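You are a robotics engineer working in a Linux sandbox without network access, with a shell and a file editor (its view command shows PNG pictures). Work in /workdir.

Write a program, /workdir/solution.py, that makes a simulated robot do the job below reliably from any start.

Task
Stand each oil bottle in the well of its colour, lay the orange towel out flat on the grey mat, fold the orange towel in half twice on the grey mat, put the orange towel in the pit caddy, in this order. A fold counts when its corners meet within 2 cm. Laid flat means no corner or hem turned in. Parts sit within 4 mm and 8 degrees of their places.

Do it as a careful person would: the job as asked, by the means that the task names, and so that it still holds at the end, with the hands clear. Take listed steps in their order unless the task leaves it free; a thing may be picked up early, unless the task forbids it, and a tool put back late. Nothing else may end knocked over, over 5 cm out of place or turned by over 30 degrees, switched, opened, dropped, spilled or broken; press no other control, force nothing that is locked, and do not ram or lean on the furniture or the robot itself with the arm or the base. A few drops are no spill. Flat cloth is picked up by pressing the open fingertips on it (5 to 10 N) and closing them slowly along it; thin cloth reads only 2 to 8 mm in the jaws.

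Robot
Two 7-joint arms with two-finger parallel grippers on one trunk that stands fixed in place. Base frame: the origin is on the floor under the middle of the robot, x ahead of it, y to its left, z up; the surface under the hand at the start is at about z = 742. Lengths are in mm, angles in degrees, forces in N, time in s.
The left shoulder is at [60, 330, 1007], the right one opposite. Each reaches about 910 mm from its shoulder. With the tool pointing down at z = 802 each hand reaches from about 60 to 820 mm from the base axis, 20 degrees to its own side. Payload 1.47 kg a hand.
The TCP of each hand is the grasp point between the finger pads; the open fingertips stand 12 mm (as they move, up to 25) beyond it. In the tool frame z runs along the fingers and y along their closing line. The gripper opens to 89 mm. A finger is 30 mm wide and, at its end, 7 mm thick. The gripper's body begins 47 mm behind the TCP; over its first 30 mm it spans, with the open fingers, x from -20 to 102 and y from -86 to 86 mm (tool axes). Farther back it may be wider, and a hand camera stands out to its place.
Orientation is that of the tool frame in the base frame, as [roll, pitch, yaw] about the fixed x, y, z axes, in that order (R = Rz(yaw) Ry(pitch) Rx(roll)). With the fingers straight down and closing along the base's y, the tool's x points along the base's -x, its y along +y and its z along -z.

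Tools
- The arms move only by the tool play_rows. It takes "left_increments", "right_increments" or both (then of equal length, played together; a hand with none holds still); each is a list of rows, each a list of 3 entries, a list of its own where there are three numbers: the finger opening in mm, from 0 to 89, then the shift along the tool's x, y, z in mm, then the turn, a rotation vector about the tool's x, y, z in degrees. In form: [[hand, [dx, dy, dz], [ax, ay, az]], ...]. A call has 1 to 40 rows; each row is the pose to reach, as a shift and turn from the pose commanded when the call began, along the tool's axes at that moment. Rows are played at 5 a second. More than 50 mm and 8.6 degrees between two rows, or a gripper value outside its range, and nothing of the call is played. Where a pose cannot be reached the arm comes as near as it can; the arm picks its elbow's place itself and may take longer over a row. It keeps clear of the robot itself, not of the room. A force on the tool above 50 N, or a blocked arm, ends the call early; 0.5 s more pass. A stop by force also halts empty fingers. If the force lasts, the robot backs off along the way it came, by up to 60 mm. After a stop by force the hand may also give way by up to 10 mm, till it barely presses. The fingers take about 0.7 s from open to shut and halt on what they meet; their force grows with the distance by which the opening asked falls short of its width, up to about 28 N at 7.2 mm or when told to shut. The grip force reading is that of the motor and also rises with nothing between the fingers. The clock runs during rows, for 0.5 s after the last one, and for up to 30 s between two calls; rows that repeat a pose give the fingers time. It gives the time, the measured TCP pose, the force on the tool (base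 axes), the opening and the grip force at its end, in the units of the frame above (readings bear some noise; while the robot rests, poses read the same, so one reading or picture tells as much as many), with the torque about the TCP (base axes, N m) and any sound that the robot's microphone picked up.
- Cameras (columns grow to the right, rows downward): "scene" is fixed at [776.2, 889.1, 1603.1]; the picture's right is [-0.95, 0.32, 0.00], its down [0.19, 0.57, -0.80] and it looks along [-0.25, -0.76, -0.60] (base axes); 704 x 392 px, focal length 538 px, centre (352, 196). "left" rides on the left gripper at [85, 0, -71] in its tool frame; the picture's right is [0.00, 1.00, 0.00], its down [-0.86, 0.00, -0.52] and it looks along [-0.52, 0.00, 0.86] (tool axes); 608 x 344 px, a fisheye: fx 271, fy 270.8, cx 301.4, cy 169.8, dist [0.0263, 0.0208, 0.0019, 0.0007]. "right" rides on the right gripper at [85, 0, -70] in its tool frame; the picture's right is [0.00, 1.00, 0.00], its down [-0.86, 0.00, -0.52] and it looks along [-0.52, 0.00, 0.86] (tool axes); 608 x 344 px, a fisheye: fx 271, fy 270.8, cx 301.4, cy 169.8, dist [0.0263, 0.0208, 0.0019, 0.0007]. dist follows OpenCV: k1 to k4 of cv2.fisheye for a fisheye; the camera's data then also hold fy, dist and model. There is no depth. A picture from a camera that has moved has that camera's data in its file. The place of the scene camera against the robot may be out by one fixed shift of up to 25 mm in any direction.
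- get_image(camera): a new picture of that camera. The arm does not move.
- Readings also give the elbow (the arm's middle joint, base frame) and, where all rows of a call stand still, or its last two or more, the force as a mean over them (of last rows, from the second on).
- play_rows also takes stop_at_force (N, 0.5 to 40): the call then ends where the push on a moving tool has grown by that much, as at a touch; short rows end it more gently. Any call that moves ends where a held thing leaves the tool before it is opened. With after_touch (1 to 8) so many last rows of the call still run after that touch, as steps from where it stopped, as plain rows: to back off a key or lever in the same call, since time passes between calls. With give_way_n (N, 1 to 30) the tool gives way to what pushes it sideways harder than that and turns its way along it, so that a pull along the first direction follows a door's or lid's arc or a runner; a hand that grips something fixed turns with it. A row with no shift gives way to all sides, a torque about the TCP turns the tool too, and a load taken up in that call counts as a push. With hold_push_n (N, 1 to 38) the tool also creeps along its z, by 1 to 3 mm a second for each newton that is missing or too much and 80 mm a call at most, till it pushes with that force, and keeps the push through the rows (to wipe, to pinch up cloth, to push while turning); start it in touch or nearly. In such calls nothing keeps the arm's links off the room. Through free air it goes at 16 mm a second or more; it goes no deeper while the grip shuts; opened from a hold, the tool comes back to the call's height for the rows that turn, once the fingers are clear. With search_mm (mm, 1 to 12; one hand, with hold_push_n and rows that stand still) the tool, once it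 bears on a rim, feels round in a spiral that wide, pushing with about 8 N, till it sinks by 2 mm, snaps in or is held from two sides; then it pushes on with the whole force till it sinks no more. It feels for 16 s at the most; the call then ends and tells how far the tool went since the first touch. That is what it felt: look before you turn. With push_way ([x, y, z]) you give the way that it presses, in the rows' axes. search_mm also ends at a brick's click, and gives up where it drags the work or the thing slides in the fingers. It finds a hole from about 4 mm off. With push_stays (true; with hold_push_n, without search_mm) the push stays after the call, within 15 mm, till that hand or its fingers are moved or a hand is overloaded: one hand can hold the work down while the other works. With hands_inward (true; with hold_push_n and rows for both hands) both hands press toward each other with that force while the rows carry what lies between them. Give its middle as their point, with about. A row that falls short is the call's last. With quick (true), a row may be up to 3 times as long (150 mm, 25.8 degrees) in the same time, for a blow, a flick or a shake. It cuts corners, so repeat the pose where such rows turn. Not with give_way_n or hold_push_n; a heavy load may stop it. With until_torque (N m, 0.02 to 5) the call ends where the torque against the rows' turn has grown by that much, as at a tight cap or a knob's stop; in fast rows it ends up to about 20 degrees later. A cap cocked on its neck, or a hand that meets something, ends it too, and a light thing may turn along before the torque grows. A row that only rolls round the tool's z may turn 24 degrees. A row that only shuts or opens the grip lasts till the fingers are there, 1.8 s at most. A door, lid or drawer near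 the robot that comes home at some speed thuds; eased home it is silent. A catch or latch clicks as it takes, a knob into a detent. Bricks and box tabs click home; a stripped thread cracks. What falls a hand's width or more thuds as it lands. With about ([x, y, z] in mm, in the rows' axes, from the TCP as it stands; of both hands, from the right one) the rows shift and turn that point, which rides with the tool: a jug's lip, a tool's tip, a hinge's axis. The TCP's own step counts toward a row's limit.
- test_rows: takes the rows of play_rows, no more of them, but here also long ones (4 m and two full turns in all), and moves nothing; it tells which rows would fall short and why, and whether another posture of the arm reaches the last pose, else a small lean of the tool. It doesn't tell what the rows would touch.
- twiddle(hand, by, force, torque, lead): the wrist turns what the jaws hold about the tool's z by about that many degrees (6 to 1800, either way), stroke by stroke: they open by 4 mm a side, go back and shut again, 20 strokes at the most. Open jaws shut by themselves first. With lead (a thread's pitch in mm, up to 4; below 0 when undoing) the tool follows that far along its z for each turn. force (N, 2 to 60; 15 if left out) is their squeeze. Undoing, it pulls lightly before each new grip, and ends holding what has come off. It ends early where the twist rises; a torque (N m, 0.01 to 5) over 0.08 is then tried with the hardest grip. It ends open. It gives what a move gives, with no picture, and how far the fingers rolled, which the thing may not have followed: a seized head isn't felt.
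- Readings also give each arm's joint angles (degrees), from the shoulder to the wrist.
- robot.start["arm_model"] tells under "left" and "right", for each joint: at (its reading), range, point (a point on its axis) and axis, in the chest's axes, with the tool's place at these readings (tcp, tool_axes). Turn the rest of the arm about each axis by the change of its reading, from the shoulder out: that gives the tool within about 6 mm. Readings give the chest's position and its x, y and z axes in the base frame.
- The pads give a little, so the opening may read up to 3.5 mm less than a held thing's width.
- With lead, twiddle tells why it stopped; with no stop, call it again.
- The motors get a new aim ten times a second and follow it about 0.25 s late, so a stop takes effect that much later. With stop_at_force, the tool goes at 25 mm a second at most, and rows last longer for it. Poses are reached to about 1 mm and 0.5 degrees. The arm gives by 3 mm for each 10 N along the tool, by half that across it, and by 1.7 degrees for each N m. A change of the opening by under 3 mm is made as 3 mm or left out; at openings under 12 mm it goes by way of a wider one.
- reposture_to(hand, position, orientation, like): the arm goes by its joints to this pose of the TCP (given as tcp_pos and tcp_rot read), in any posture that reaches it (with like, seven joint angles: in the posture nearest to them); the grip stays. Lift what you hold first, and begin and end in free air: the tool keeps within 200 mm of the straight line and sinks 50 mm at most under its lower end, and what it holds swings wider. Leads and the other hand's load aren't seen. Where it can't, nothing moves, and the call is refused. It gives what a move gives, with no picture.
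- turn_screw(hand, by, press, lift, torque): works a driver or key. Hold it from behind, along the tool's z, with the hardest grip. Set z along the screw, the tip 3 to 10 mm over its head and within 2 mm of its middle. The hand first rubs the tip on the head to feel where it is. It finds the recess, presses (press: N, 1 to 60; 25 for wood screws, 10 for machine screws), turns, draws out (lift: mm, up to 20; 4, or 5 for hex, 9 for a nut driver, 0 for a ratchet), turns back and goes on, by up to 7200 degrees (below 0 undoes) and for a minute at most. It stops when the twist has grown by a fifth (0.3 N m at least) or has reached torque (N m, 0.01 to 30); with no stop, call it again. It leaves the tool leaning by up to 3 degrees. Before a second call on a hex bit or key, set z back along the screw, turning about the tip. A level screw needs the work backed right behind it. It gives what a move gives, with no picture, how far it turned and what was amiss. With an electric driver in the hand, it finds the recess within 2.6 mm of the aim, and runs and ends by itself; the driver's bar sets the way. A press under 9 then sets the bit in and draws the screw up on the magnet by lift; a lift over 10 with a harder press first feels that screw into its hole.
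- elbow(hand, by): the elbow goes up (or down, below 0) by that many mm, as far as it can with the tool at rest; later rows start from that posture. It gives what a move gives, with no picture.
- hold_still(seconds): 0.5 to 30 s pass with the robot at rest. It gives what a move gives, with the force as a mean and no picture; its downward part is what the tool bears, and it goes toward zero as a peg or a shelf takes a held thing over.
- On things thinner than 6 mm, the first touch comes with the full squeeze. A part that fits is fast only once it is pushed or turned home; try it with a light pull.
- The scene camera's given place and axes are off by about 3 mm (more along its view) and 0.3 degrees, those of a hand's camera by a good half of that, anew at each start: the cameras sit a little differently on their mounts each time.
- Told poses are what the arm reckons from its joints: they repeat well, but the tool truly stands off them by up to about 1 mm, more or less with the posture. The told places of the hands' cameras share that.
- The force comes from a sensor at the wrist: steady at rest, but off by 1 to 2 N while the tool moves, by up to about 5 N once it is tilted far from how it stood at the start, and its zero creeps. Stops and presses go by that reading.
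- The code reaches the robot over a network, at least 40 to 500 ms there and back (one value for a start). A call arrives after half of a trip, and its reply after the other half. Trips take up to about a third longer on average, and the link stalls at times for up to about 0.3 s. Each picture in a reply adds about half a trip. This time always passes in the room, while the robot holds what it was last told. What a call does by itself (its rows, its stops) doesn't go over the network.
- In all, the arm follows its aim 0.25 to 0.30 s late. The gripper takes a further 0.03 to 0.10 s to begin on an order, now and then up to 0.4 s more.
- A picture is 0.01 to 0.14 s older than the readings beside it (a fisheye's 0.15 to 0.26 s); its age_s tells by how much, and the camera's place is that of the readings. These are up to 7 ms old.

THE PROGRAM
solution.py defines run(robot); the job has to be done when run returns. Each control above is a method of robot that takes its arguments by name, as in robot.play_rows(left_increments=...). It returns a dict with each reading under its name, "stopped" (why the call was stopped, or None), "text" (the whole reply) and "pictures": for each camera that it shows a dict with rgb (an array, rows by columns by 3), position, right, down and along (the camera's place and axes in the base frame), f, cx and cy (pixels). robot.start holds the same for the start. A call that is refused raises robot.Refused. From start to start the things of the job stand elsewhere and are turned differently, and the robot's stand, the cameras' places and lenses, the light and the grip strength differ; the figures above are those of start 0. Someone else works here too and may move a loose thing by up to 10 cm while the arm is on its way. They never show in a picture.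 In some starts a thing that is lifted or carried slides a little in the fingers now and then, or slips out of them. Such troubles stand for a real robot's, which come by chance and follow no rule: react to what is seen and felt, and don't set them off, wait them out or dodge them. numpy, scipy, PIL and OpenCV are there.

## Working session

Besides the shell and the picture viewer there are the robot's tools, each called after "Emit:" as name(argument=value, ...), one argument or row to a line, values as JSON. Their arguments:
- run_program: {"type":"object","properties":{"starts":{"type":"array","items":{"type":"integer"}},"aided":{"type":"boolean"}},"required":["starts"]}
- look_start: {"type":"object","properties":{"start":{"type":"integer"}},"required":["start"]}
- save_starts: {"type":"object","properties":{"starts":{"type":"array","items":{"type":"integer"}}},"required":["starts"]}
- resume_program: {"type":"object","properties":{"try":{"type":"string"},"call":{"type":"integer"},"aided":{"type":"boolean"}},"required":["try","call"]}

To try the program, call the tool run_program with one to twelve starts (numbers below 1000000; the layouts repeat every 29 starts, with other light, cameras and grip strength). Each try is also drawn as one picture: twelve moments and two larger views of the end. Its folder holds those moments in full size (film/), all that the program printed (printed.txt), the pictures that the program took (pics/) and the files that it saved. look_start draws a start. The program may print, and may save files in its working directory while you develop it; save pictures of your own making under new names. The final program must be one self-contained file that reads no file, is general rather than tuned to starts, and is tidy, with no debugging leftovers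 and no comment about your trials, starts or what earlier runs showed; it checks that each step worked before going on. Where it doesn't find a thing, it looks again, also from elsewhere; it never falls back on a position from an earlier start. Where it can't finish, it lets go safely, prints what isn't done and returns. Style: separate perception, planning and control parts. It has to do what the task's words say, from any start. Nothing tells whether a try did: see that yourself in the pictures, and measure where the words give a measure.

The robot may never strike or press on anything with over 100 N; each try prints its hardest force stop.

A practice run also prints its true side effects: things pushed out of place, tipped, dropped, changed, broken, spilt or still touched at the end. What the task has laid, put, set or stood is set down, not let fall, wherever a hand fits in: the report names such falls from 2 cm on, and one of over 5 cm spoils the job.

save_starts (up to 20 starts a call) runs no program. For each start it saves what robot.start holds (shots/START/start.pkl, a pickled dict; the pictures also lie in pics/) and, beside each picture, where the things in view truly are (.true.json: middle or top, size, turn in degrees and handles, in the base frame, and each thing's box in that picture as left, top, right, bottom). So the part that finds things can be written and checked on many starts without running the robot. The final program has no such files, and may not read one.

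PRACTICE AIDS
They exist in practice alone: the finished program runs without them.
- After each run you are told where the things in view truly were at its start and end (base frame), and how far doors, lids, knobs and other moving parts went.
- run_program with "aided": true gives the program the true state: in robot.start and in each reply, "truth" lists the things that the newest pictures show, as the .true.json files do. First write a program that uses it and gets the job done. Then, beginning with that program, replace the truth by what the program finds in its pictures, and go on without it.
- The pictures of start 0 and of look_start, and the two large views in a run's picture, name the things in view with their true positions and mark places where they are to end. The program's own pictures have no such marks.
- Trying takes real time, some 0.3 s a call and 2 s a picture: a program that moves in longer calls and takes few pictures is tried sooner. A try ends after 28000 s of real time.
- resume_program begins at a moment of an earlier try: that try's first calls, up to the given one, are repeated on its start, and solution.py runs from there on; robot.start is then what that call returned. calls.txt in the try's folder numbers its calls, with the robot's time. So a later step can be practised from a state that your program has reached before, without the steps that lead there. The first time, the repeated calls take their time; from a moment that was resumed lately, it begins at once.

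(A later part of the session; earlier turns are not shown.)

Emit:
run_program(
  starts=[0,9,7],
  aided=true,
)

```text
start 0: the program ran to its end; ended at 105 s after 82 calls; force stops 0; side effects: none; picture: runs/025_start0/film.png
truly, at the start (base frame, mm): pit caddy middle [676.0, 47.0, 760.0], turned -89.0 degrees; green capped oil middle [625.0, -11.0, 791.0], turned -89.0 degrees; yellow capped oil middle [622.0, 101.0, 791.0], turned -89.0 degrees; red capped oil middle [674.0, 19.0, 791.0], turned -89.0 degrees; blue capped oil middle [624.0, 45.0, 791.0], turned -89.0 degrees; purple capped oil middle [673.0, 75.0, 791.0], turned -89.0 degrees; orange towel middle [386.0, 120.0, 760.0], its own corners [[385.0, 91.0, 743.0], [489.0, 131.0, 750.0], [405.0, 220.0, 757.0], [407.0, 7.0, 743.0]], 27% lying open; grey mat top [565.0, -305.0, 741.0], turned 90.0 degrees; pit caddy top [696.0, 47.0, 744.0], turned 91.0 degrees; brown spares carton right bottom flap middle [599.0, 415.0, 744.0], turned to -0.0 degrees (shut 90.0, open 0.0); red tape gun middle [724.0, 252.0, 769.0], turned 10.0 degrees
truly, at the end (base frame, mm): pit caddy middle [676.0, 47.0, 760.0], turned -89.0 degrees; green capped oil middle [625.0, -12.0, 791.0], turned -89.0 degrees; yellow capped oil middle [623.0, 102.0, 791.0], turned -88.0 degrees; red capped oil middle [674.0, 19.0, 791.0], turned -89.0 degrees; blue capped oil middle [624.0, 46.0, 791.0], turned -89.0 degrees; purple capped oil middle [673.0, 75.0, 791.0], turned -89.0 degrees; orange towel middle [386.0, 120.0, 760.0], its own corners [[385.0, 91.0, 743.0], [489.0, 131.0, 750.0], [405.0, 220.0, 757.0], [407.0, 7.0, 743.0]], 27% lying open; grey mat top [565.0, -305.0, 741.0], turned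 90.0 degrees; pit caddy top [696.0, 48.0, 744.0], turned 91.0 degrees; red tape gun middle [724.0, 252.0, 769.0], turned 10.0 degrees; brown spares carton right bottom flap middle [599.0, 415.0, 744.0], turned to -0.0 degrees (shut 90.0, open 0.0); folded club t-shirt middle [445.0, -655.0, 771.0], turned -89.0 degrees; brown spares carton back bottom flap middle [595.0, 445.0, 751.0], turned to 0.0 degrees (shut 90.0, open 0.0); folded club t-shirt middle [455.0, -650.0, 750.0], turned -91.0 degrees
truly, parts that move: brown spares carton right bottom flap turns from 90 (shut) to 0 (open) degrees: -0 at the start, -0 to -0 on the way, -0 at the end; brown spares carton back bottom flap turns from 90 (shut) to 0 (open) degrees: 0 at the start, 0 to 0 on the way, 0 at the end; brown spares carton right wall turns from 90 (shut) to 0 (open) degrees: 2 at the start, 2 to 2 on the way, 2 at the end; brown spares carton back wall turns from 90 (shut) to 0 (open) degrees: 178 at the start, 178 to 178 on the way, 178 at the end; brown spares carton back top flap turns from 90 (shut) to 0 (open) degrees: 0 at the start, 0 to 0 on the way, 0 at the end
g pick [-0.0, -0.8] first miss [1.0, -0.0]
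[([-0.3, -0.0], np.float64(841.1)), ([-0.5, 0.4], 'IN'), ([0.3, -0.9], np.float64(841.4)), ([-1.2, -0.2], 'IN'), ([-1.5, 0.4], 'IN'), ([1.5, 0.5], np.float64(842.2)), ([-1.9, -0.3], 'IN')]
y pick [-0.4, -0.8] first miss [1.7, 0.5]
[([-0.5, -0.7], np.float64(841.2)), ([-0.4, 0.1], 'IN'), ([0.3, -1.5], np.float64(841.8)), ([-0.7, 0.6], np.float64(840.7)), ([-0.1, -0.9], np.float64(841.3))]

start 9: the program ran to its end; ended at 99 s after 82 calls; force stops 0; side effects: none; picture: runs/025_start9/film.png
truly, at the start (base frame, mm): pit caddy middle [708.0, 249.0, 760.0], turned -87.0 degrees; green capped oil middle [658.0, 191.0, 791.0], turned -87.0 degrees; yellow capped oil middle [653.0, 303.0, 791.0], turned -87.0 degrees; red capped oil middle [707.0, 221.0, 791.0], turned -87.0 degrees; blue capped oil middle [656.0, 247.0, 791.0], turned -87.0 degrees; purple capped oil middle [704.0, 277.0, 791.0], turned -87.0 degrees; orange towel middle [366.0, 283.0, 760.0], its own corners [[375.0, 234.0, 743.0], [443.0, 348.0, 747.0], [383.0, 374.0, 758.0], [446.0, 166.0, 744.0]], 28% lying open; grey mat top [565.0, -105.0, 741.0], turned 90.0 degrees; pit caddy top [728.0, 250.0, 744.0], turned 93.0 degrees; brown spares carton right bottom flap middle [600.0, 615.0, 744.0], turned to -0.0 degrees (shut 90.0, open 0.0); brown spares carton back bottom flap middle [596.0, 645.0, 751.0], turned to 0.0 degrees (shut 90.0, open 0.0); red tape gun middle [724.0, 452.0, 769.0], turned 10.0 degrees; brown spares carton right wall middle [682.0, 615.0, 744.0], turned to 2.0 degrees (shut 90.0, open 0.0); brown spares carton back wall middle [682.0, 645.0, 751.0], turned to 178.0 degrees (shut 90.0, open 0.0); brown spares carton front bottom flap middle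 [596.0, 785.0, 742.0], turned to 0.0 degrees (shut 90.0, open 0.0); brown spares carton back top flap middle [768.0, 645.0, 751.0], turned to 0.0 degrees (shut 90.0, open 0.0)
truly, at the end (base frame, mm): pit caddy middle [709.0, 246.0, 760.0], turned -87.0 degrees; green capped oil middle [591.0, 311.0, 791.0], turned -76.0 degrees; yellow capped oil middle [658.0, 300.0, 791.0], turned -88.0 degrees; red capped oil middle [708.0, 218.0, 791.0], turned -87.0 degrees; blue capped oil middle [657.0, 244.0, 791.0], turned -87.0 degrees; purple capped oil middle [705.0, 275.0, 791.0], turned -87.0 degrees; orange towel middle [366.0, 283.0, 760.0], its own corners [[375.0, 234.0, 743.0], [443.0, 348.0, 747.0], [383.0, 374.0, 758.0], [446.0, 166.0, 744.0]], 28% lying open; grey mat top [565.0, -105.0, 741.0], turned 90.0 degrees; pit caddy top [729.0, 247.0, 744.0], turned 93.0 degrees; red tape gun middle [724.0, 452.0, 769.0], turned 10.0 degrees; folded club t-shirt middle [445.0, -455.0, 771.0], turned -89.0 degrees; folded club t-shirt middle [455.0, -451.0, 750.0], turned -91.0 degrees; brown spares carton right bottom flap middle [600.0, 615.0, 744.0], turned to -0.0 degrees (shut 90.0, open 0.0); brown spares carton back wall middle [682.0, 645.0, 751.0], turned to 178.0 degrees (shut 90.0, open 0.0); brown spares carton back bottom flap middle [596.0, 645.0, 751.0], turned to 0.0 degrees (shut 90.0, open 0.0)
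truly, parts that move: brown spares carton right bottom flap turns from 90 (shut) to 0 (open) degrees: -0 at the start, -0 to -0 on the way, -0 at the end; brown spares carton back bottom flap turns from 90 (shut) to 0 (open) degrees: 0 at the start, 0 to 0 on the way, 0 at the end; brown spares carton right wall turns from 90 (shut) to 0 (open) degrees: 2 at the start, 2 to 2 on the way, 2 at the end; brown spares carton back wall turns from 90 (shut) to 0 (open) degrees: 178 at the start, 178 to 178 on the way, 178 at the end; brown spares carton front bottom flap turns from 90 (shut) to 0 (open) degrees: 0 at the start, 0 to 0 on the way, 0 at the end; brown spares carton back top flap turns from 90 (shut) to 0 (open) degrees: 0 at the start, 0 to 0 on the way, 0 at the end
g pick [-0.7, -0.5] first miss [-1.1, 1.3]
[([-0.3, -0.4], 'IN'), ([0.3, -1.1], 'IN'), ([0.5, -1.0], np.float64(842.6)), ([-0.4, -0.7], 'IN'), ([-1.7, -0.1], 'IN'), ([2.6, 0.0], np.float64(843.4)), ([-1.2, -0.6], 'IN')]
y pick [-2.3, -1.0] first miss [1.5, -0.3]
[([-0.8, -0.9], 'IN'), ([-0.4, 0.1], 'IN'), ([-0.4, -1.1], np.float64(841.1)), ([-0.4, 0.8], np.float64(841.8)), ([-0.6, -3.3], np.float64(843.1))]

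start 7: the program ran to its end; ended at 98 s after 82 calls; force stops 0; side effects: none; picture: runs/025_start7/film.png
truly, at the start (base frame, mm): pit caddy middle [524.0, 37.0, 761.0], turned -166.0 degrees; green capped oil middle [457.0, 74.0, 792.0], turned -166.0 degrees; yellow capped oil middle [566.0, 101.0, 792.0], turned -166.0 degrees; red capped oil middle [496.0, 32.0, 793.0], turned -166.0 degrees; blue capped oil middle [512.0, 87.0, 792.0], turned -166.0 degrees; purple capped oil middle [551.0, 46.0, 793.0], turned -166.0 degrees; orange towel middle [243.0, 109.0, 760.0], its own corners [[240.0, 72.0, 743.0], [345.0, 126.0, 749.0], [304.0, 156.0, 759.0], [268.0, 2.0, 743.0]], 28% lying open; grey mat top [465.0, -255.0, 741.0], turned 90.0 degrees; pit caddy top [529.0, 17.0, 745.0], turned 14.0 degrees; red tape gun middle [624.0, 302.0, 769.0], turned 10.0 degrees; brown spares carton right bottom flap middle [499.0, 465.0, 744.0], turned to -0.0 degrees (shut 90.0, open 0.0); brown spares carton back bottom flap middle [495.0, 495.0, 751.0], turned to 0.0 degrees (shut 90.0, open 0.0)
truly, at the end (base frame, mm): pit caddy middle [524.0, 37.0, 761.0], turned -166.0 degrees; green capped oil middle [457.0, 74.0, 792.0], turned -166.0 degrees; yellow capped oil middle [566.0, 101.0, 792.0], turned -166.0 degrees; red capped oil middle [497.0, 32.0, 793.0], turned -166.0 degrees; blue capped oil middle [513.0, 88.0, 792.0], turned -166.0 degrees; purple capped oil middle [551.0, 47.0, 793.0], turned -156.0 degrees; orange towel middle [243.0, 109.0, 760.0], its own corners [[240.0, 72.0, 743.0], [345.0, 126.0, 749.0], [304.0, 156.0, 759.0], [268.0, 2.0, 743.0]], 28% lying open; grey mat top [465.0, -255.0, 741.0], turned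 90.0 degrees; pit caddy top [529.0, 17.0, 745.0], turned 14.0 degrees; red tape gun middle [624.0, 302.0, 769.0], turned 10.0 degrees; folded club t-shirt middle [345.0, -605.0, 771.0], turned -89.0 degrees; folded club t-shirt middle [355.0, -601.0, 750.0], turned -91.0 degrees; brown spares carton right bottom flap middle [499.0, 465.0, 744.0], turned to -0.0 degrees (shut 90.0, open 0.0); brown spares carton right wall middle [582.0, 465.0, 744.0], turned to 2.0 degrees (shut 90.0, open 0.0); brown spares carton back bottom flap middle [495.0, 495.0, 751.0], turned to 0.0 degrees (shut 90.0, open 0.0); brown spares carton back wall middle [582.0, 495.0, 751.0], turned to 178.0 degrees (shut 90.0, open 0.0)
truly, parts that move: brown spares carton right bottom flap turns from 90 (shut) to 0 (open) degrees: -0 at the start, -0 to -0 on the way, -0 at the end; brown spares carton back bottom flap turns from 90 (shut) to 0 (open) degrees: 0 at the start, 0 to 0 on the way, 0 at the end; brown spares carton right wall turns from 90 (shut) to 0 (open) degrees: 2 at the start, 2 to 2 on the way, 2 at the end; brown spares carton back wall turns from 90 (shut) to 0 (open) degrees: 178 at the start, 178 to 178 on the way, 178 at the end
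p pick [-0.2, -0.2] first miss [1.7, -0.6]
[([-0.6, 0.1], np.float64(839.9)), ([-0.9, -0.0], np.float64(840.2)), ([0.3, -0.9], np.float64(841.2)), ([-0.9, 0.4], 'IN'), ([-1.4, 0.0], 'IN'), ([1.0, 1.1], np.float64(841.7)), ([-2.7, 0.1], 'IN')]
b pick [-0.5, 0.6] first miss [0.2, 0.8]
[([-0.2, 1.0], np.float64(840.6)), ([-0.3, 0.7], 'IN'), ([-0.3, -0.2], 'IN'), ([-0.1, 0.9], np.float64(840.5)), ([-0.3, -0.5], np.float64(840.4))]
```

```bash
cd /workdir; cat build.sh; cat src/a_base.py; cat src/b_see.py
```

```text
cd /workdir; cat src/a_base.py src/b*.py src/c*.py src/d*.py "$@" > solution.py
"""Stands the oil bottles in their wells, spreads and folds the towel, and puts it in the caddy.

The file has five parts: geometry, perception, planning, control and the steps of the job.
Lengths are in mm, angles in degrees, forces in N; places are in the robot's base frame.
"""
from collections import namedtuple
from itertools import combinations, permutations

import cv2
import numpy as np
from scipy.spatial.transform import Rotation

# The robot
HANDS = ("left", "right")
SHOULDER = {"left": np.array([60.0, 330.0, 1007.0]), "right": np.array([60.0, -330.0, 1007.0])}
WRIST_TO_TCP = 247.0
WRIST_OFFSET = 76.0
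FULL_STRETCH = 640.0            # shoulder to wrist, with the elbow not quite straight
EASY_STRETCH = 625.0
CAMERA_IN_TOOL = np.array([85.0, 0.0, -71.0])
CLEAR_VIEW = 21.0               # from the tool's z to the middle of what the fingers leave free
TIP = 25.0                      # how far the nearly shut fingertips stand beyond the TCP
OPEN = 89.0

# The things
TABLE = 742.0
HUES = {"red": 4.0, "yellow": 54.0, "green": 135.0, "blue": 218.0, "purple": 279.0}
RIM = 776.5                     # height of the rings on the wells
WELL_PITCH = 34.5
WELLS_TO_TRAY = 135.0           # from the row of wells to the middle of the tray
CADDY_SIZE = (274.0, 184.0)
WELLS_TO_MIDDLE = 115.0
FLOOR = 744.5                   # floor of the tray and of the wells
BOTTLE_RADIUS = 13.0
BOTTLE_HEIGHT = 95.0
CAP_HEIGHT = 78.0               # middle of the cap over the bottle's foot
GRIP_HEIGHT = 66.0              # TCP over the foot of a held bottle
MAT_SIZE = np.array([494.0, 474.0])
TOWEL_LENGTH, TOWEL_WIDTH = 372.0, 257.0


# ======================================================================================
# Geometry
# ======================================================================================

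Pose = namedtuple("Pose", "pos yaw lean grip")
Pose.__doc__ = """A pose of a hand: the tool points down with its camera toward the heading
`yaw`; then the fingers swing out along the level vector `lean`, by its length in degrees."""


def pose_at(xy, z, yaw, grip, lean=(0.0, 0.0)):
    return Pose(np.array([xy[0], xy[1], z], float), float(yaw), np.array(lean, float), float(grip))


def norm(v):
    return float(np.linalg.norm(v))


def unit(v):
    return np.asarray(v, float) / max(norm(v), 1e-9)


def wrap(angle):
    return (angle + 180.0) % 360.0 - 180.0


def heading(v):
    return float(np.degrees(np.arctan2(v[1], v[0])))


def way(angle):
    return np.array([np.cos(np.radians(angle)), np.sin(np.radians(angle))])


def left_of(v):
    return np.array([-v[1], v[0]])


def swing(lean):
    return Rotation.from_rotvec([lean[1], -lean[0], 0.0], degrees=True)


def rotation(pose):
    return swing(pose.lean) * Rotation.from_euler("xyz", [180.0, 0.0, pose.yaw], degrees=True)


def pose_from(position, turn, grip):
    axis = turn.apply([0.0, 0.0, 1.0])
    lean = unit(axis[:2]) * np.degrees(np.arctan2(norm(axis[:2]), -axis[2]))
    yaw = heading((swing(lean).inv() * turn).apply([1.0, 0.0, 0.0]))
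    return Pose(np.array(position, float), yaw, lean, grip)


def shifted(pose, xy=(0.0, 0.0), z=0.0):
    return pose._replace(pos=pose.pos + [xy[0], xy[1], z])


def project(picture, points):
    """Pixels (column, row) at which a hand camera shows points of the base frame."""
    d = np.asarray(points, float) - picture["position"]
    x, y, z = d @ picture["right"], d @ picture["down"], d @ picture["along"]
    r = np.maximum(np.hypot(x, y), 1e-9)
    angle = np.arctan2(r, z)
    k, a2 = picture["dist"], angle * angle
    scale = angle * (1 + a2 * (k[0] + a2 * (k[1] + a2 * (k[2] + a2 * k[3])))) / r
    return np.stack([picture["cx"] + picture["f"] * x * scale,
                     picture["cy"] + picture["fy"] * y * scale], -1)


# ======================================================================================
# Perception
# ======================================================================================

def gripper_mask(picture, tool):
    """Pixels that the hand's own fingers and body may cover."""
    half = tool.grip / 2
    reach = TIP - 13.0 * (tool.grip / OPEN) ** 3
    boxes = [((-22, 24), (-70, 70), (-75, -50))]
    for side in (-1, 1):
        boxes.append(((-17, 17), (side * (half - 3), side * (half + 12)), (-25, reach + 3)))
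        boxes.append(((-17, 19), (side * (half - 3), side * (half + 24)), (-50, reach - 32)))
    mask = np.zeros(picture["rgb"].shape[:2], np.uint8)
    for xs, ys, zs in boxes:
        points = [(x, y, z) for x in xs for y in np.linspace(*ys, 5) for z in zs]
        pixels = project(picture, tool.pos + rotation(tool).apply(points))
        cv2.fillConvexPoly(mask, cv2.convexHull(np.int32(np.clip(pixels, -2000, 2000))), 1)
    return mask


def sample(picture, points):
    """Colours (0 to 1) at a grid of points, and where the camera really sees them."""
    pixels = project(picture, points).astype(np.float32)
    columns, rows = pixels[..., 0], pixels[..., 1]
    rgb = cv2.remap(picture["rgb"], columns, rows, cv2.INTER_LINEAR).astype(np.float32) / 255
    seen = cv2.remap(1 - picture["covered"], columns, rows, cv2.INTER_NEAREST) > 0
    seen &= np.hypot(columns - picture["cx"], rows - picture["cy"]) < 1.13 * picture["f"]
    return rgb, seen


class Plan:
    """A picture laid out on a level plane; rows run along x and columns along y."""

    def __init__(self, picture, middle, half, z, step):
        self.step, self.z = step, z
        half = np.broadcast_to(half, 2)
        self.origin = np.asarray(middle, float)[:2] - half
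        x, y = np.meshgrid(*[o + np.arange(0, 2 * h + step / 2, step)
                             for o, h in zip(self.origin, half)], indexing="ij")
        self.xy = np.dstack([x, y])
        self.rgb, self.seen = sample(picture, np.dstack([x, y, np.full_like(x, z)]))
        self.hue, self.saturation, self.value = cv2.split(cv2.cvtColor(self.rgb, cv2.COLOR_RGB2HSV))

    def place(self, row, column):
        return self.origin + self.step * np.array([row, column], float)

    def at(self, layer, xy):
        """Values of a layer at places; 0 off the plan."""
        index = (np.asarray(xy, float).reshape(1, -1, 2) - self.origin) / self.step
        index = index.astype(np.float32)
        values = cv2.remap(np.float32(layer), index[..., 1], index[..., 0], cv2.INTER_LINEAR)
        return values.reshape(np.shape(xy)[:-1])

    def disc(self, radius):
        size = 2 * int(round(radius / self.step)) + 1
        return cv2.getStructuringElement(cv2.MORPH_ELLIPSE, (size, size))

    def coloured(self, colour):
        least = 0.55 if colour == "yellow" else 0.38
        width = 11.0 if colour in ("red", "yellow") else 22.0
        return ((np.abs(wrap(self.hue - HUES[colour])) < width) & (self.saturation > least)
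                & (self.value > 0.12) & self.seen)


def circle(radius, count=24):
    return radius * np.array([way(a) for a in np.arange(count) * 360.0 / count])


# -------------------------------------------------------------------- bottles and caddy

Ring = namedtuple("Ring", "xy colour")


def band_kernel(step, inner, outer, facing=0.0, span=180.0):
    """Averages over a ring, or over its arc within `span` of a heading."""
    size = int(np.ceil(outer / step)) + 1
    x, y = np.mgrid[-size:size + 1, -size:size + 1] * step
    r = np.hypot(x, y)
    kernel = np.clip((outer - r) / step + 0.5, 0, 1) * np.clip((r - inner) / step + 0.5, 0, 1)
    kernel *= np.abs(wrap(np.degrees(np.arctan2(y, x)) - facing)) <= span
    return np.float32(kernel / kernel.sum())


def fit_circle(plan, layer, near, slack, high, low, facing=0.0, span=180.0):
    """The centre round which a layer is high between one pair of radii and low between another,
    and by how much."""
    fit = (cv2.filter2D(layer, -1, band_kernel(plan.step, *high, facing, span))
           - cv2.filter2D(layer, -1, band_kernel(plan.step, *low, facing, span)))
    fit[np.linalg.norm(plan.xy - near, axis=2) > slack] = -1.0
    weight = np.maximum(fit - 0.93 * fit.max(), 0)
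    if not weight.any():
        return near, 0.0
    return (plan.xy * weight[..., None]).sum((0, 1)) / weight.sum(), float(fit.max())


def centre_ring(picture, xy):
    """The exact middle of a bright ring round a dark hole that lies near xy."""
    plan = Plan(picture, xy, 24.0, RIM, 0.4)
    value = np.minimum(plan.value, np.percentile(plan.at(plan.value, xy + circle(15.3)), 60))
    return fit_circle(plan, value, xy, 5.0, (14.0, 16.6), (10.0, 12.6))[0]


def miss_of_foot(picture, foot, well, colour):
    """How far a held bottle, just over its well, has to move to line up with it.

    Its foot and the ring are measured in one picture, so the camera's own errors cancel.
    """
    facing = heading(picture["position"][:2] - well)
    plan = Plan(picture, foot, 30.0, foot[2], 0.3)
    white = plan.rgb.min(2)
    white = np.minimum(white / max(np.median(plan.at(white, foot[:2] + circle(5.0))), 0.05), 0.8)
    foot, edge = fit_circle(plan, white, foot[:2], 10.0, (11.5, 13.0), (13.0, 14.5), facing, 75.0)
    plan = Plan(picture, well, 28.0, RIM, 0.3)
    paint = np.float32(plan.saturation * plan.value * (np.abs(wrap(plan.hue - HUES[colour])) < 25))
    ring, clear = fit_circle(plan, paint, well, 6.0, (15.2, 17.0), (17.0, 18.8), facing, 70.0)
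    if edge < 0.15:
        return None
    return (ring if clear > 0.03 else well) - foot, (foot,ring,edge,clear)


def find_rings(picture, middle, half):
    """Empty wells. A ring that glare has bleached comes without a colour."""
    plan = Plan(picture, middle, half, RIM, 1.25)
    shade = np.log(plan.value + 0.04)
    arcs = np.sort([cv2.filter2D(shade, -1, band_kernel(plan.step, 14.0, 16.6, facing, 22.5))
                    for facing in range(0, 360, 45)], axis=0)
    contrast = arcs[:3].mean(0) - cv2.filter2D(shade, -1, band_kernel(plan.step, -1.0, 11.5))
    contrast *= cv2.erode(np.uint8(plan.seen), plan.disc(12.0))
    peaks = (contrast > 0.6) & (contrast == cv2.dilate(contrast, plan.disc(14.0)))
    masks = {colour: plan.coloured(colour) for colour in HUES}
    rings = []
    for xy in plan.xy[peaks][np.argsort(-contrast[peaks])][:12]:
        xy = centre_ring(picture, xy)
        share = {c: plan.at(mask, xy + circle(15.3)).mean() for c, mask in masks.items()}
        colour = max(share, key=share.get)
        rings.append(Ring(xy, colour if share[colour] > 0.35 else None))
    return rings


def find_standing(picture, middle, half):
    """Places of upright bottles by colour: a coloured cap on a white shoulder."""
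    plan = Plan(picture, middle, half, FLOOR + CAP_HEIGHT, 0.8)
    camera = picture["position"]
    found = {}
    for colour in HUES:
        mask = cv2.morphologyEx(np.uint8(plan.coloured(colour)), cv2.MORPH_CLOSE, plan.disc(1.0))
        mask = cv2.morphologyEx(mask, cv2.MORPH_OPEN, plan.disc(5.5))
        count, labels, stats, _ = cv2.connectedComponentsWithStats(mask)
        best = 0.6
        for label in range(1, count):
            if not 170 < stats[label, cv2.CC_STAT_AREA] * plan.step ** 2 < 600:
                continue
            depth = cv2.distanceTransform(np.uint8(labels == label), cv2.DIST_L2, 5)
            depth = cv2.GaussianBlur(depth, (0, 0), 1.5)
            xy = plan.xy[depth > 0.85 * depth.max()].mean(0)
            facing = heading(camera[:2] - xy)
            shoulder = [[*(xy + 12.5 * way(facing + a)), FLOOR + z]
                        for a in (-50, -25, 0, 25, 50) for z in (61.0, 65.0)]
            rgb, _ = sample(picture, np.array([shoulder]))
            level = plan.at(plan.value, xy + circle(5.0, 8)).mean()
            white = np.mean((rgb.min(2) > 0.6 * rgb.max(2)) & (rgb.max(2) > 0.55 * level))
            if white > best:
                best, found[colour] = white, xy
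    return found


class Caddy(namedtuple("Caddy", "middle row side order")):
    """`middle` is the middle well, `row` the direction in which the wells follow `order`,
    and `side` says whether the tray lies to the left (1) or right (-1) of that direction."""

    @property
    def inward(self):
        return self.side * left_of(self.row)

    @property
    def tray(self):
        return self.middle + WELLS_TO_TRAY * self.inward

    def well(self, colour):
        return self.middle + (self.order.index(colour) - 2) * WELL_PITCH * self.row

    def outline(self, margin=0.0):
        centre = self.middle + WELLS_TO_MIDDLE * self.inward
        long, short = np.array(CADDY_SIZE) / 2 + margin
        return np.array([centre + a * long * self.inward + b * short * self.row
                         for a, b in ((-1, -1), (-1, 1), (1, 1), (1, -1))])

    def distance(self, xy):
        """How far a place lies outside the caddy; below 0 inside it."""
        return -cv2.pointPolygonTest(np.float32(self.outline()), (float(xy[0]), float(xy[1])), True)


def fit_row(places, indices):
    """Middle and direction of the row of wells through places with known numbers."""
    places, along = np.array(places), (np.array(indices) - 2.0) * WELL_PITCH
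    row = unit((along - along.mean()) @ (places - places.mean(0)))
    return places.mean(0) - along.mean() * row, row


def find_row(rings):
    """Five rings in a row at the wells' pitch, in their order."""
    for first, last in combinations(rings, 2):
        if abs(norm(last.xy - first.xy) - 4 * WELL_PITCH) < 7:
            wanted = np.linspace(first.xy, last.xy, 5)
            row = [min(rings, key=lambda ring: norm(ring.xy - xy)) for xy in wanted]
            if all(norm(ring.xy - xy) < 3.5 for ring, xy in zip(row, wanted)):
                return row
    return None


def read_caddy(picture, row):
    """The caddy from its five empty wells; None if their colours can't be told."""
    named = [ring.colour for ring in row if ring.colour]
    if len(set(named)) < max(4, len(named)):
        return None
    spare = [colour for colour in HUES if colour not in named]
    order = tuple(ring.colour or spare[0] for ring in row)
    middle, direction = fit_row([ring.xy for ring in row], range(5))
    plan = Plan(picture, middle, 280.0, RIM - 10, 2.0)

    def wall_brightness(caddy):
        corners = caddy.outline(-3.0)
        walls = np.concatenate([np.linspace(corners[a], corners[b], 30)[6:]
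                                for a, b in ((0, 3), (1, 2))])
        seen = plan.at(plan.seen, walls) > 0.9
        return np.median(plan.at(plan.value, walls)[seen]) if seen.sum() > 8 else 1.0

    return min((Caddy(middle, direction, side, order) for side in (1, -1)), key=wall_brightness)


def refit_caddy(caddy, rings, bottles):
    """A known caddy's new place, from its empty wells and the bottles in the others."""
    marks = [(ring.xy, ring.colour) for ring in rings] + [(xy, c) for c, xy in bottles.items()]
    named = [(xy, caddy.order.index(colour)) for xy, colour in marks if colour]
    trials = [caddy]
    for (a, i), (b, j) in combinations(named, 2):
        if i != j and abs(norm(a - b) - abs(i - j) * WELL_PITCH) < 5:
            middle, row = fit_row([a, b], [i, j])
            trials.append(caddy._replace(middle=middle, row=row))
    best = []
    for trial in trials:
        hits = {}
        for xy, colour in marks:
            for index, name in enumerate(caddy.order):
                if colour in (name, None) and norm(xy - trial.well(name)) < 5:
                    hits.setdefault(index, xy)
        if len(hits) > len(best):
            best = hits
    if len(best) < 3:
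        return None
    middle, row = fit_row(list(best.values()), list(best))
    return caddy._replace(middle=middle, row=row)
```

```bash
cd /workdir; cat src/c_plan.py; cat src/d_ctl.py; cat dev/hook.py
```

```text
# ======================================================================================
# Planning
# ======================================================================================

def bearing(hand, xy):
    """Heading from a hand's shoulder to a place."""
    return heading(np.asarray(xy)[:2] - SHOULDER[hand][:2])


def roll(hand, pose):
    """About the angle of the wrist's last joint; 0 with the camera away from the shoulder."""
    return wrap(pose.yaw - bearing(hand, pose.pos))


def stretch(hand, pose):
    """Distance from the shoulder to the wrist in a pose."""
    axis = rotation(pose).apply([0.0, 0.0, 1.0])
    wrist = pose.pos - WRIST_TO_TCP * axis - SHOULDER[hand]
    along = wrist @ axis
    return float(np.hypot(along, norm(wrist - along * axis) - WRIST_OFFSET))


def easy_yaw(hand, xy, yaw):
    """Of a yaw and its opposite, which close along the same line, the one that rolls less."""
    return min((yaw, yaw + 180.0), key=lambda y: abs(wrap(y - bearing(hand, xy))))


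def within_reach(hand, pose, limit=EASY_STRETCH):
    """The pose, with the fingers swung outward just as far as the arm needs."""
    outward = way(bearing(hand, pose.pos))
    for extra in range(0, 91, 2):
        leaned = pose._replace(lean=pose.lean + extra * outward)
        if stretch(hand, leaned) < limit:
            break
    return leaned


def drawn_in(hand, pose, limit=FULL_STRETCH):
    """The pose, moved toward the shoulder just as far as the arm needs."""
    inward = -way(bearing(hand, pose.pos))
    while stretch(hand, pose) > limit:
        pose = shifted(pose, 3.0 * inward)
    return pose


def view_pose(hand, xy, height, yaw=None):
    """Puts the hand's camera over a place on the table, or as nearly over it as it gets."""
    outward = bearing(hand, xy)
    yaw = outward if yaw is None else yaw
    sight = [-np.sin(np.radians(CLEAR_VIEW)), 0.0, np.cos(np.radians(CLEAR_VIEW))]
    for extra in range(0, 50, 2):
        pose = pose_at(xy, TABLE, yaw, OPEN, CLEAR_VIEW * way(yaw) + extra * way(outward))
        turn = rotation(pose)
        ray = turn.apply(sight)
        pose = pose._replace(pos=pose.pos + ray * height / ray[2] - turn.apply(CAMERA_IN_TOOL))
        if stretch(hand, pose) < EASY_STRETCH:
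            break
    return drawn_in(hand, pose, EASY_STRETCH)


def rest_pose(hand):
    side = 1.0 if hand == "left" else -1.0
    return pose_at((330.0, side * 440.0), 1060.0, side * 10.0, OPEN)


def blend(hand, a, b, share):
    """The pose part of the way from a to b; the wrist never rolls through its far side."""
    turn = roll(hand, b) - roll(hand, a) + wrap(bearing(hand, b.pos) - bearing(hand, a.pos))
    return Pose(a.pos + (b.pos - a.pos) * share, a.yaw + turn * share,
                a.lean + (b.lean - a.lean) * share, a.grip + (b.grip - a.grip) * share)


def rows_needed(hand, a, b, step):
    turn = blend(hand, a, b, 1.0).yaw - a.yaw
    slant = np.radians(max(norm(a.lean), norm(b.lean)))
    angle = np.hypot(turn, norm(b.lean - a.lean)) * (1 + 0.35 * slant)
    return int(np.ceil(max(norm(b.pos - a.pos) / step, angle / 7.8, 1.0)))


# ------------------------------------------------------------------------------ bottles

BottleGrasp = namedtuple("BottleGrasp", "hand pitch pick_yaw place_yaw")
OVER_BOTTLES = BOTTLE_HEIGHT + 8.0      # lift that takes a held bottle over the others


def bottle_pose(grasp, xy, yaw, lift, grip):
    """The pose that holds an upright bottle `lift` above the caddy's floor."""
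    z = FLOOR + GRIP_HEIGHT + lift + 0.1 * grasp.pitch
    return pose_at(xy, z, yaw, grip, grasp.pitch * way(yaw))


def plan_bottle(caddy, bottle, colour, hands=HANDS):
    """The most upright way to carry a bottle to its well.

    At the well the fingers have to close across the row, to pass the bottles beside it.
    """
    well, best = caddy.well(colour), None
    for hand in hands:
        for pitch in range(0, 46, 5):
            for skew in (0, -10, 10, -20, 20):
                for turn in (0.0, 180.0):
                    yaw = heading(caddy.row) + turn + skew
                    wrist = abs(wrap(yaw - bearing(hand, well)))
                    grasp = BottleGrasp(hand, pitch, bearing(hand, bottle) if pitch else yaw, yaw)
                    need = max(stretch(hand, bottle_pose(grasp, xy, y, OVER_BOTTLES, 0))
                               for xy, y in ((bottle, grasp.pick_yaw), (well, yaw)))
                    cost = (pitch + 0.7 * abs(skew) + 0.05 * wrist + 0.5 * max(wrist - 110, 0)
                            + 0.2 * max(need - EASY_STRETCH, 0) + 5 * max(need - FULL_STRETCH, 0)
                            + (12 if hand == "right" else 0))
                    if best is None or cost < best[0]:
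                        best = cost, grasp
    return best[1]


# ======================================================================================
# Control
# ======================================================================================

class Arms:
    """Plays poses on the robot and keeps its latest readings."""

    def __init__(self, robot):
        self.robot = robot
        self.reading = robot.start
        self.grip = {hand: 0.0 if robot.start[hand + "_grasp_force"] > 10 else self.width(hand)
                     for hand in HANDS}

    def turn(self, hand):
        return Rotation.from_euler("xyz", self.reading[hand + "_tcp_rot"], degrees=True)

    def pose(self, hand):
        return pose_from(self.reading[hand + "_tcp_pos"], self.turn(hand), self.grip[hand])

    def width(self, hand):
        return float(self.reading[hand + "_gripper_width"])

    def force(self, hand):
        return np.array(self.reading[hand + "_force"], float)

    def play(self, rows, **options):
        """One call: `rows` holds, for each row, the poses by hand. True if it ran to its end."""
        for hand in rows[0]:
            back, start = self.turn(hand).inv(), self.pose(hand).pos
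            options[hand + "_increments"] = [
                [float(np.clip(row[hand].grip, 0.0, OPEN)),
                 back.apply(row[hand].pos - start).tolist(),
                 (back * rotation(row[hand])).as_rotvec(degrees=True).tolist()] for row in rows]
        self.reading = self.robot.play_rows(**options)
        self.grip.update({hand: pose.grip for hand, pose in rows[-1].items()})
        return not self.reading["stopped"]

    def move(self, goals, step=45.0, least=1, rest=0, **options):
        """Takes hands through poses, in step with each other. True if nothing stopped them.

        `goals` gives a pose or a list of poses by hand, `step` the longest row, `least` the
        fewest rows from one pose to the next, and `rest` the rows of standing still at the end.
        """
        goals = {hand: [goal] if isinstance(goal, Pose) else list(goal)
                 for hand, goal in goals.items()}
        legs = [{hand: poses[min(i, len(poses) - 1)] for hand, poses in goals.items()}
                for i in range(max(map(len, goals.values())))]
        for _ in range(8):
            start, rows, leg_of_row = {hand: self.pose(hand) for hand in goals}, [], []
            for number, leg in enumerate(legs):
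                count = max(least, *(rows_needed(h, start[h], leg[h], step) for h in leg))
                rows += [{h: blend(h, start[h], leg[h], k / count) for h in leg}
                         for k in range(1, count + 1)]
                leg_of_row += [number] * count
                start = leg
            if len(rows) <= 40:
                return self.play((rows + rows[-1:] * rest)[:40], **options)
            if not self.play(rows[:40], **options):
                break
            legs = legs[leg_of_row[40]:]
        return False

    def shift(self, hands, xy=(0.0, 0.0), z=0.0, **options):
        return self.move({hand: shifted(self.pose(hand), xy, z) for hand in hands}, **options)

    def set_grip(self, hands, grip, least=1, **options):
        return self.move({hand: self.pose(hand)._replace(grip=grip) for hand in hands},
                         least=least, **options)

    def wait(self, seconds):
        self.reading = self.robot.hold_still(seconds=seconds)

    def unwind(self, hand, pose):
        """Goes to a pose by the joints, ending with the elbow up and the wrist unwound."""
        side = -1.0 if hand == "left" else 1.0
        like = [side * bearing(hand, pose.pos), 10, 0, 100, 0, 80, -side * roll(hand, pose)]
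        try:
            self.reading = self.robot.reposture_to(
                hand=hand, position=pose.pos.tolist(), like=like,
                orientation=rotation(pose).as_euler("xyz", degrees=True).tolist())
        except self.robot.Refused:
            self.move({hand: pose})

    def picture(self, hand):
        picture = dict(self.robot.get_image(camera=hand)["pictures"][hand])
        for key in ("position", "right", "down", "along"):
            picture[key] = np.array(picture[key], float)
        picture["rgb"] = np.ascontiguousarray(picture["rgb"], np.uint8)
        picture["covered"] = gripper_mask(picture, self.pose(hand)._replace(grip=self.width(hand)))
        return picture

    def look(self, hand, pose):
        """Goes to a pose, lets the picture catch up, and takes it."""
        self.move({hand: pose}, rest=2)
        return self.picture(hand)




# ---- development hook (not part of the final program)
import pickle as _pk
class DBG: n=0; truth={}; log=open('log.txt','w')
def dbg(*a): print(*a,file=DBG.log,flush=True)
def true(name,top=False): return DBG.truth.get((name,top))
def r1(v): return np.round(np.asarray(v,float),1).tolist()
class _Robot:
    def __init__(s,r):
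        s._r=r; s.start=r.start; s.Refused=r.Refused
        DBG.truth.update({(t['name'],'top' in t):t for t in r.start.get('truth') or []})
    def get_image(s,**k):
        x=s._r.get_image(**k); s.t=x.get('truth') or []
        DBG.truth.update({(t['name'],'top' in t):t for t in s.t}); return x
    def __getattr__(s,n):
        f=getattr(s._r,n)
        def g(**k):
            x=f(**k); hs=[h for h in HANDS if h+'_increments' in k or k.get('hand')==h]
            o={a:b for a,b in k.items() if 'increments' not in a and a not in('position','orientation','like','hand')}
            dbg(f"   . {x['time']} {n[:4]}",*[f"{h[0]}{len(k.get(h+'_increments',[]))} {r1(x[h+'_tcp_pos'])} F{x[h+'_force']} w{x[h+'_gripper_width']}/{x[h+'_grasp_force']} q{np.round(x[h+'_joint angles']).astype(int).tolist()}" for h in hs],o or '',x['stopped'] or '',('|'+x['text'][-400:] if 'search_mm' in k else ''),*[l for l in x['text'].splitlines() if 'sound' in l or 'thud' in l or 'short' in l])
            return x
        return g
_pic=Arms.picture
def _picture(self,hand):
    p=_pic(self,hand); DBG.n+=1
    _pk.dump({'pic':p,'truth':self.robot.t,'tool':tuple(self.pose(hand)),'hand':hand,'width':self.width(hand)},open(f'v_{DBG.n:02d}_{hand}.pkl','wb'))
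    t=[t for t in self.robot.t if t['name']=='orange towel']
    dbg(f'pic {DBG.n} {hand}',*([np.int32(t[0]['own_corners']).tolist(),t[0]['lies_open']] if t else []))
    return p
Arms.picture=_picture
_play=Arms.play
def _p(self,rows,**o):
    ok=_play(self,rows,**o)
    for h,q in rows[-1].items():
        e=self.pose(h).pos-q.pos; a=np.degrees((self.turn(h).inv()*rotation(q)).magnitude())
        if ok and not o and (norm(e)>8 or a>3): dbg('   !! off',h,r1(e),round(a,1),'stretch',round(stretch(h,q)),'roll',round(roll(h,q)))
    return ok
Arms.play=_p
_run=run
def run(robot): _run(_Robot(robot))
```

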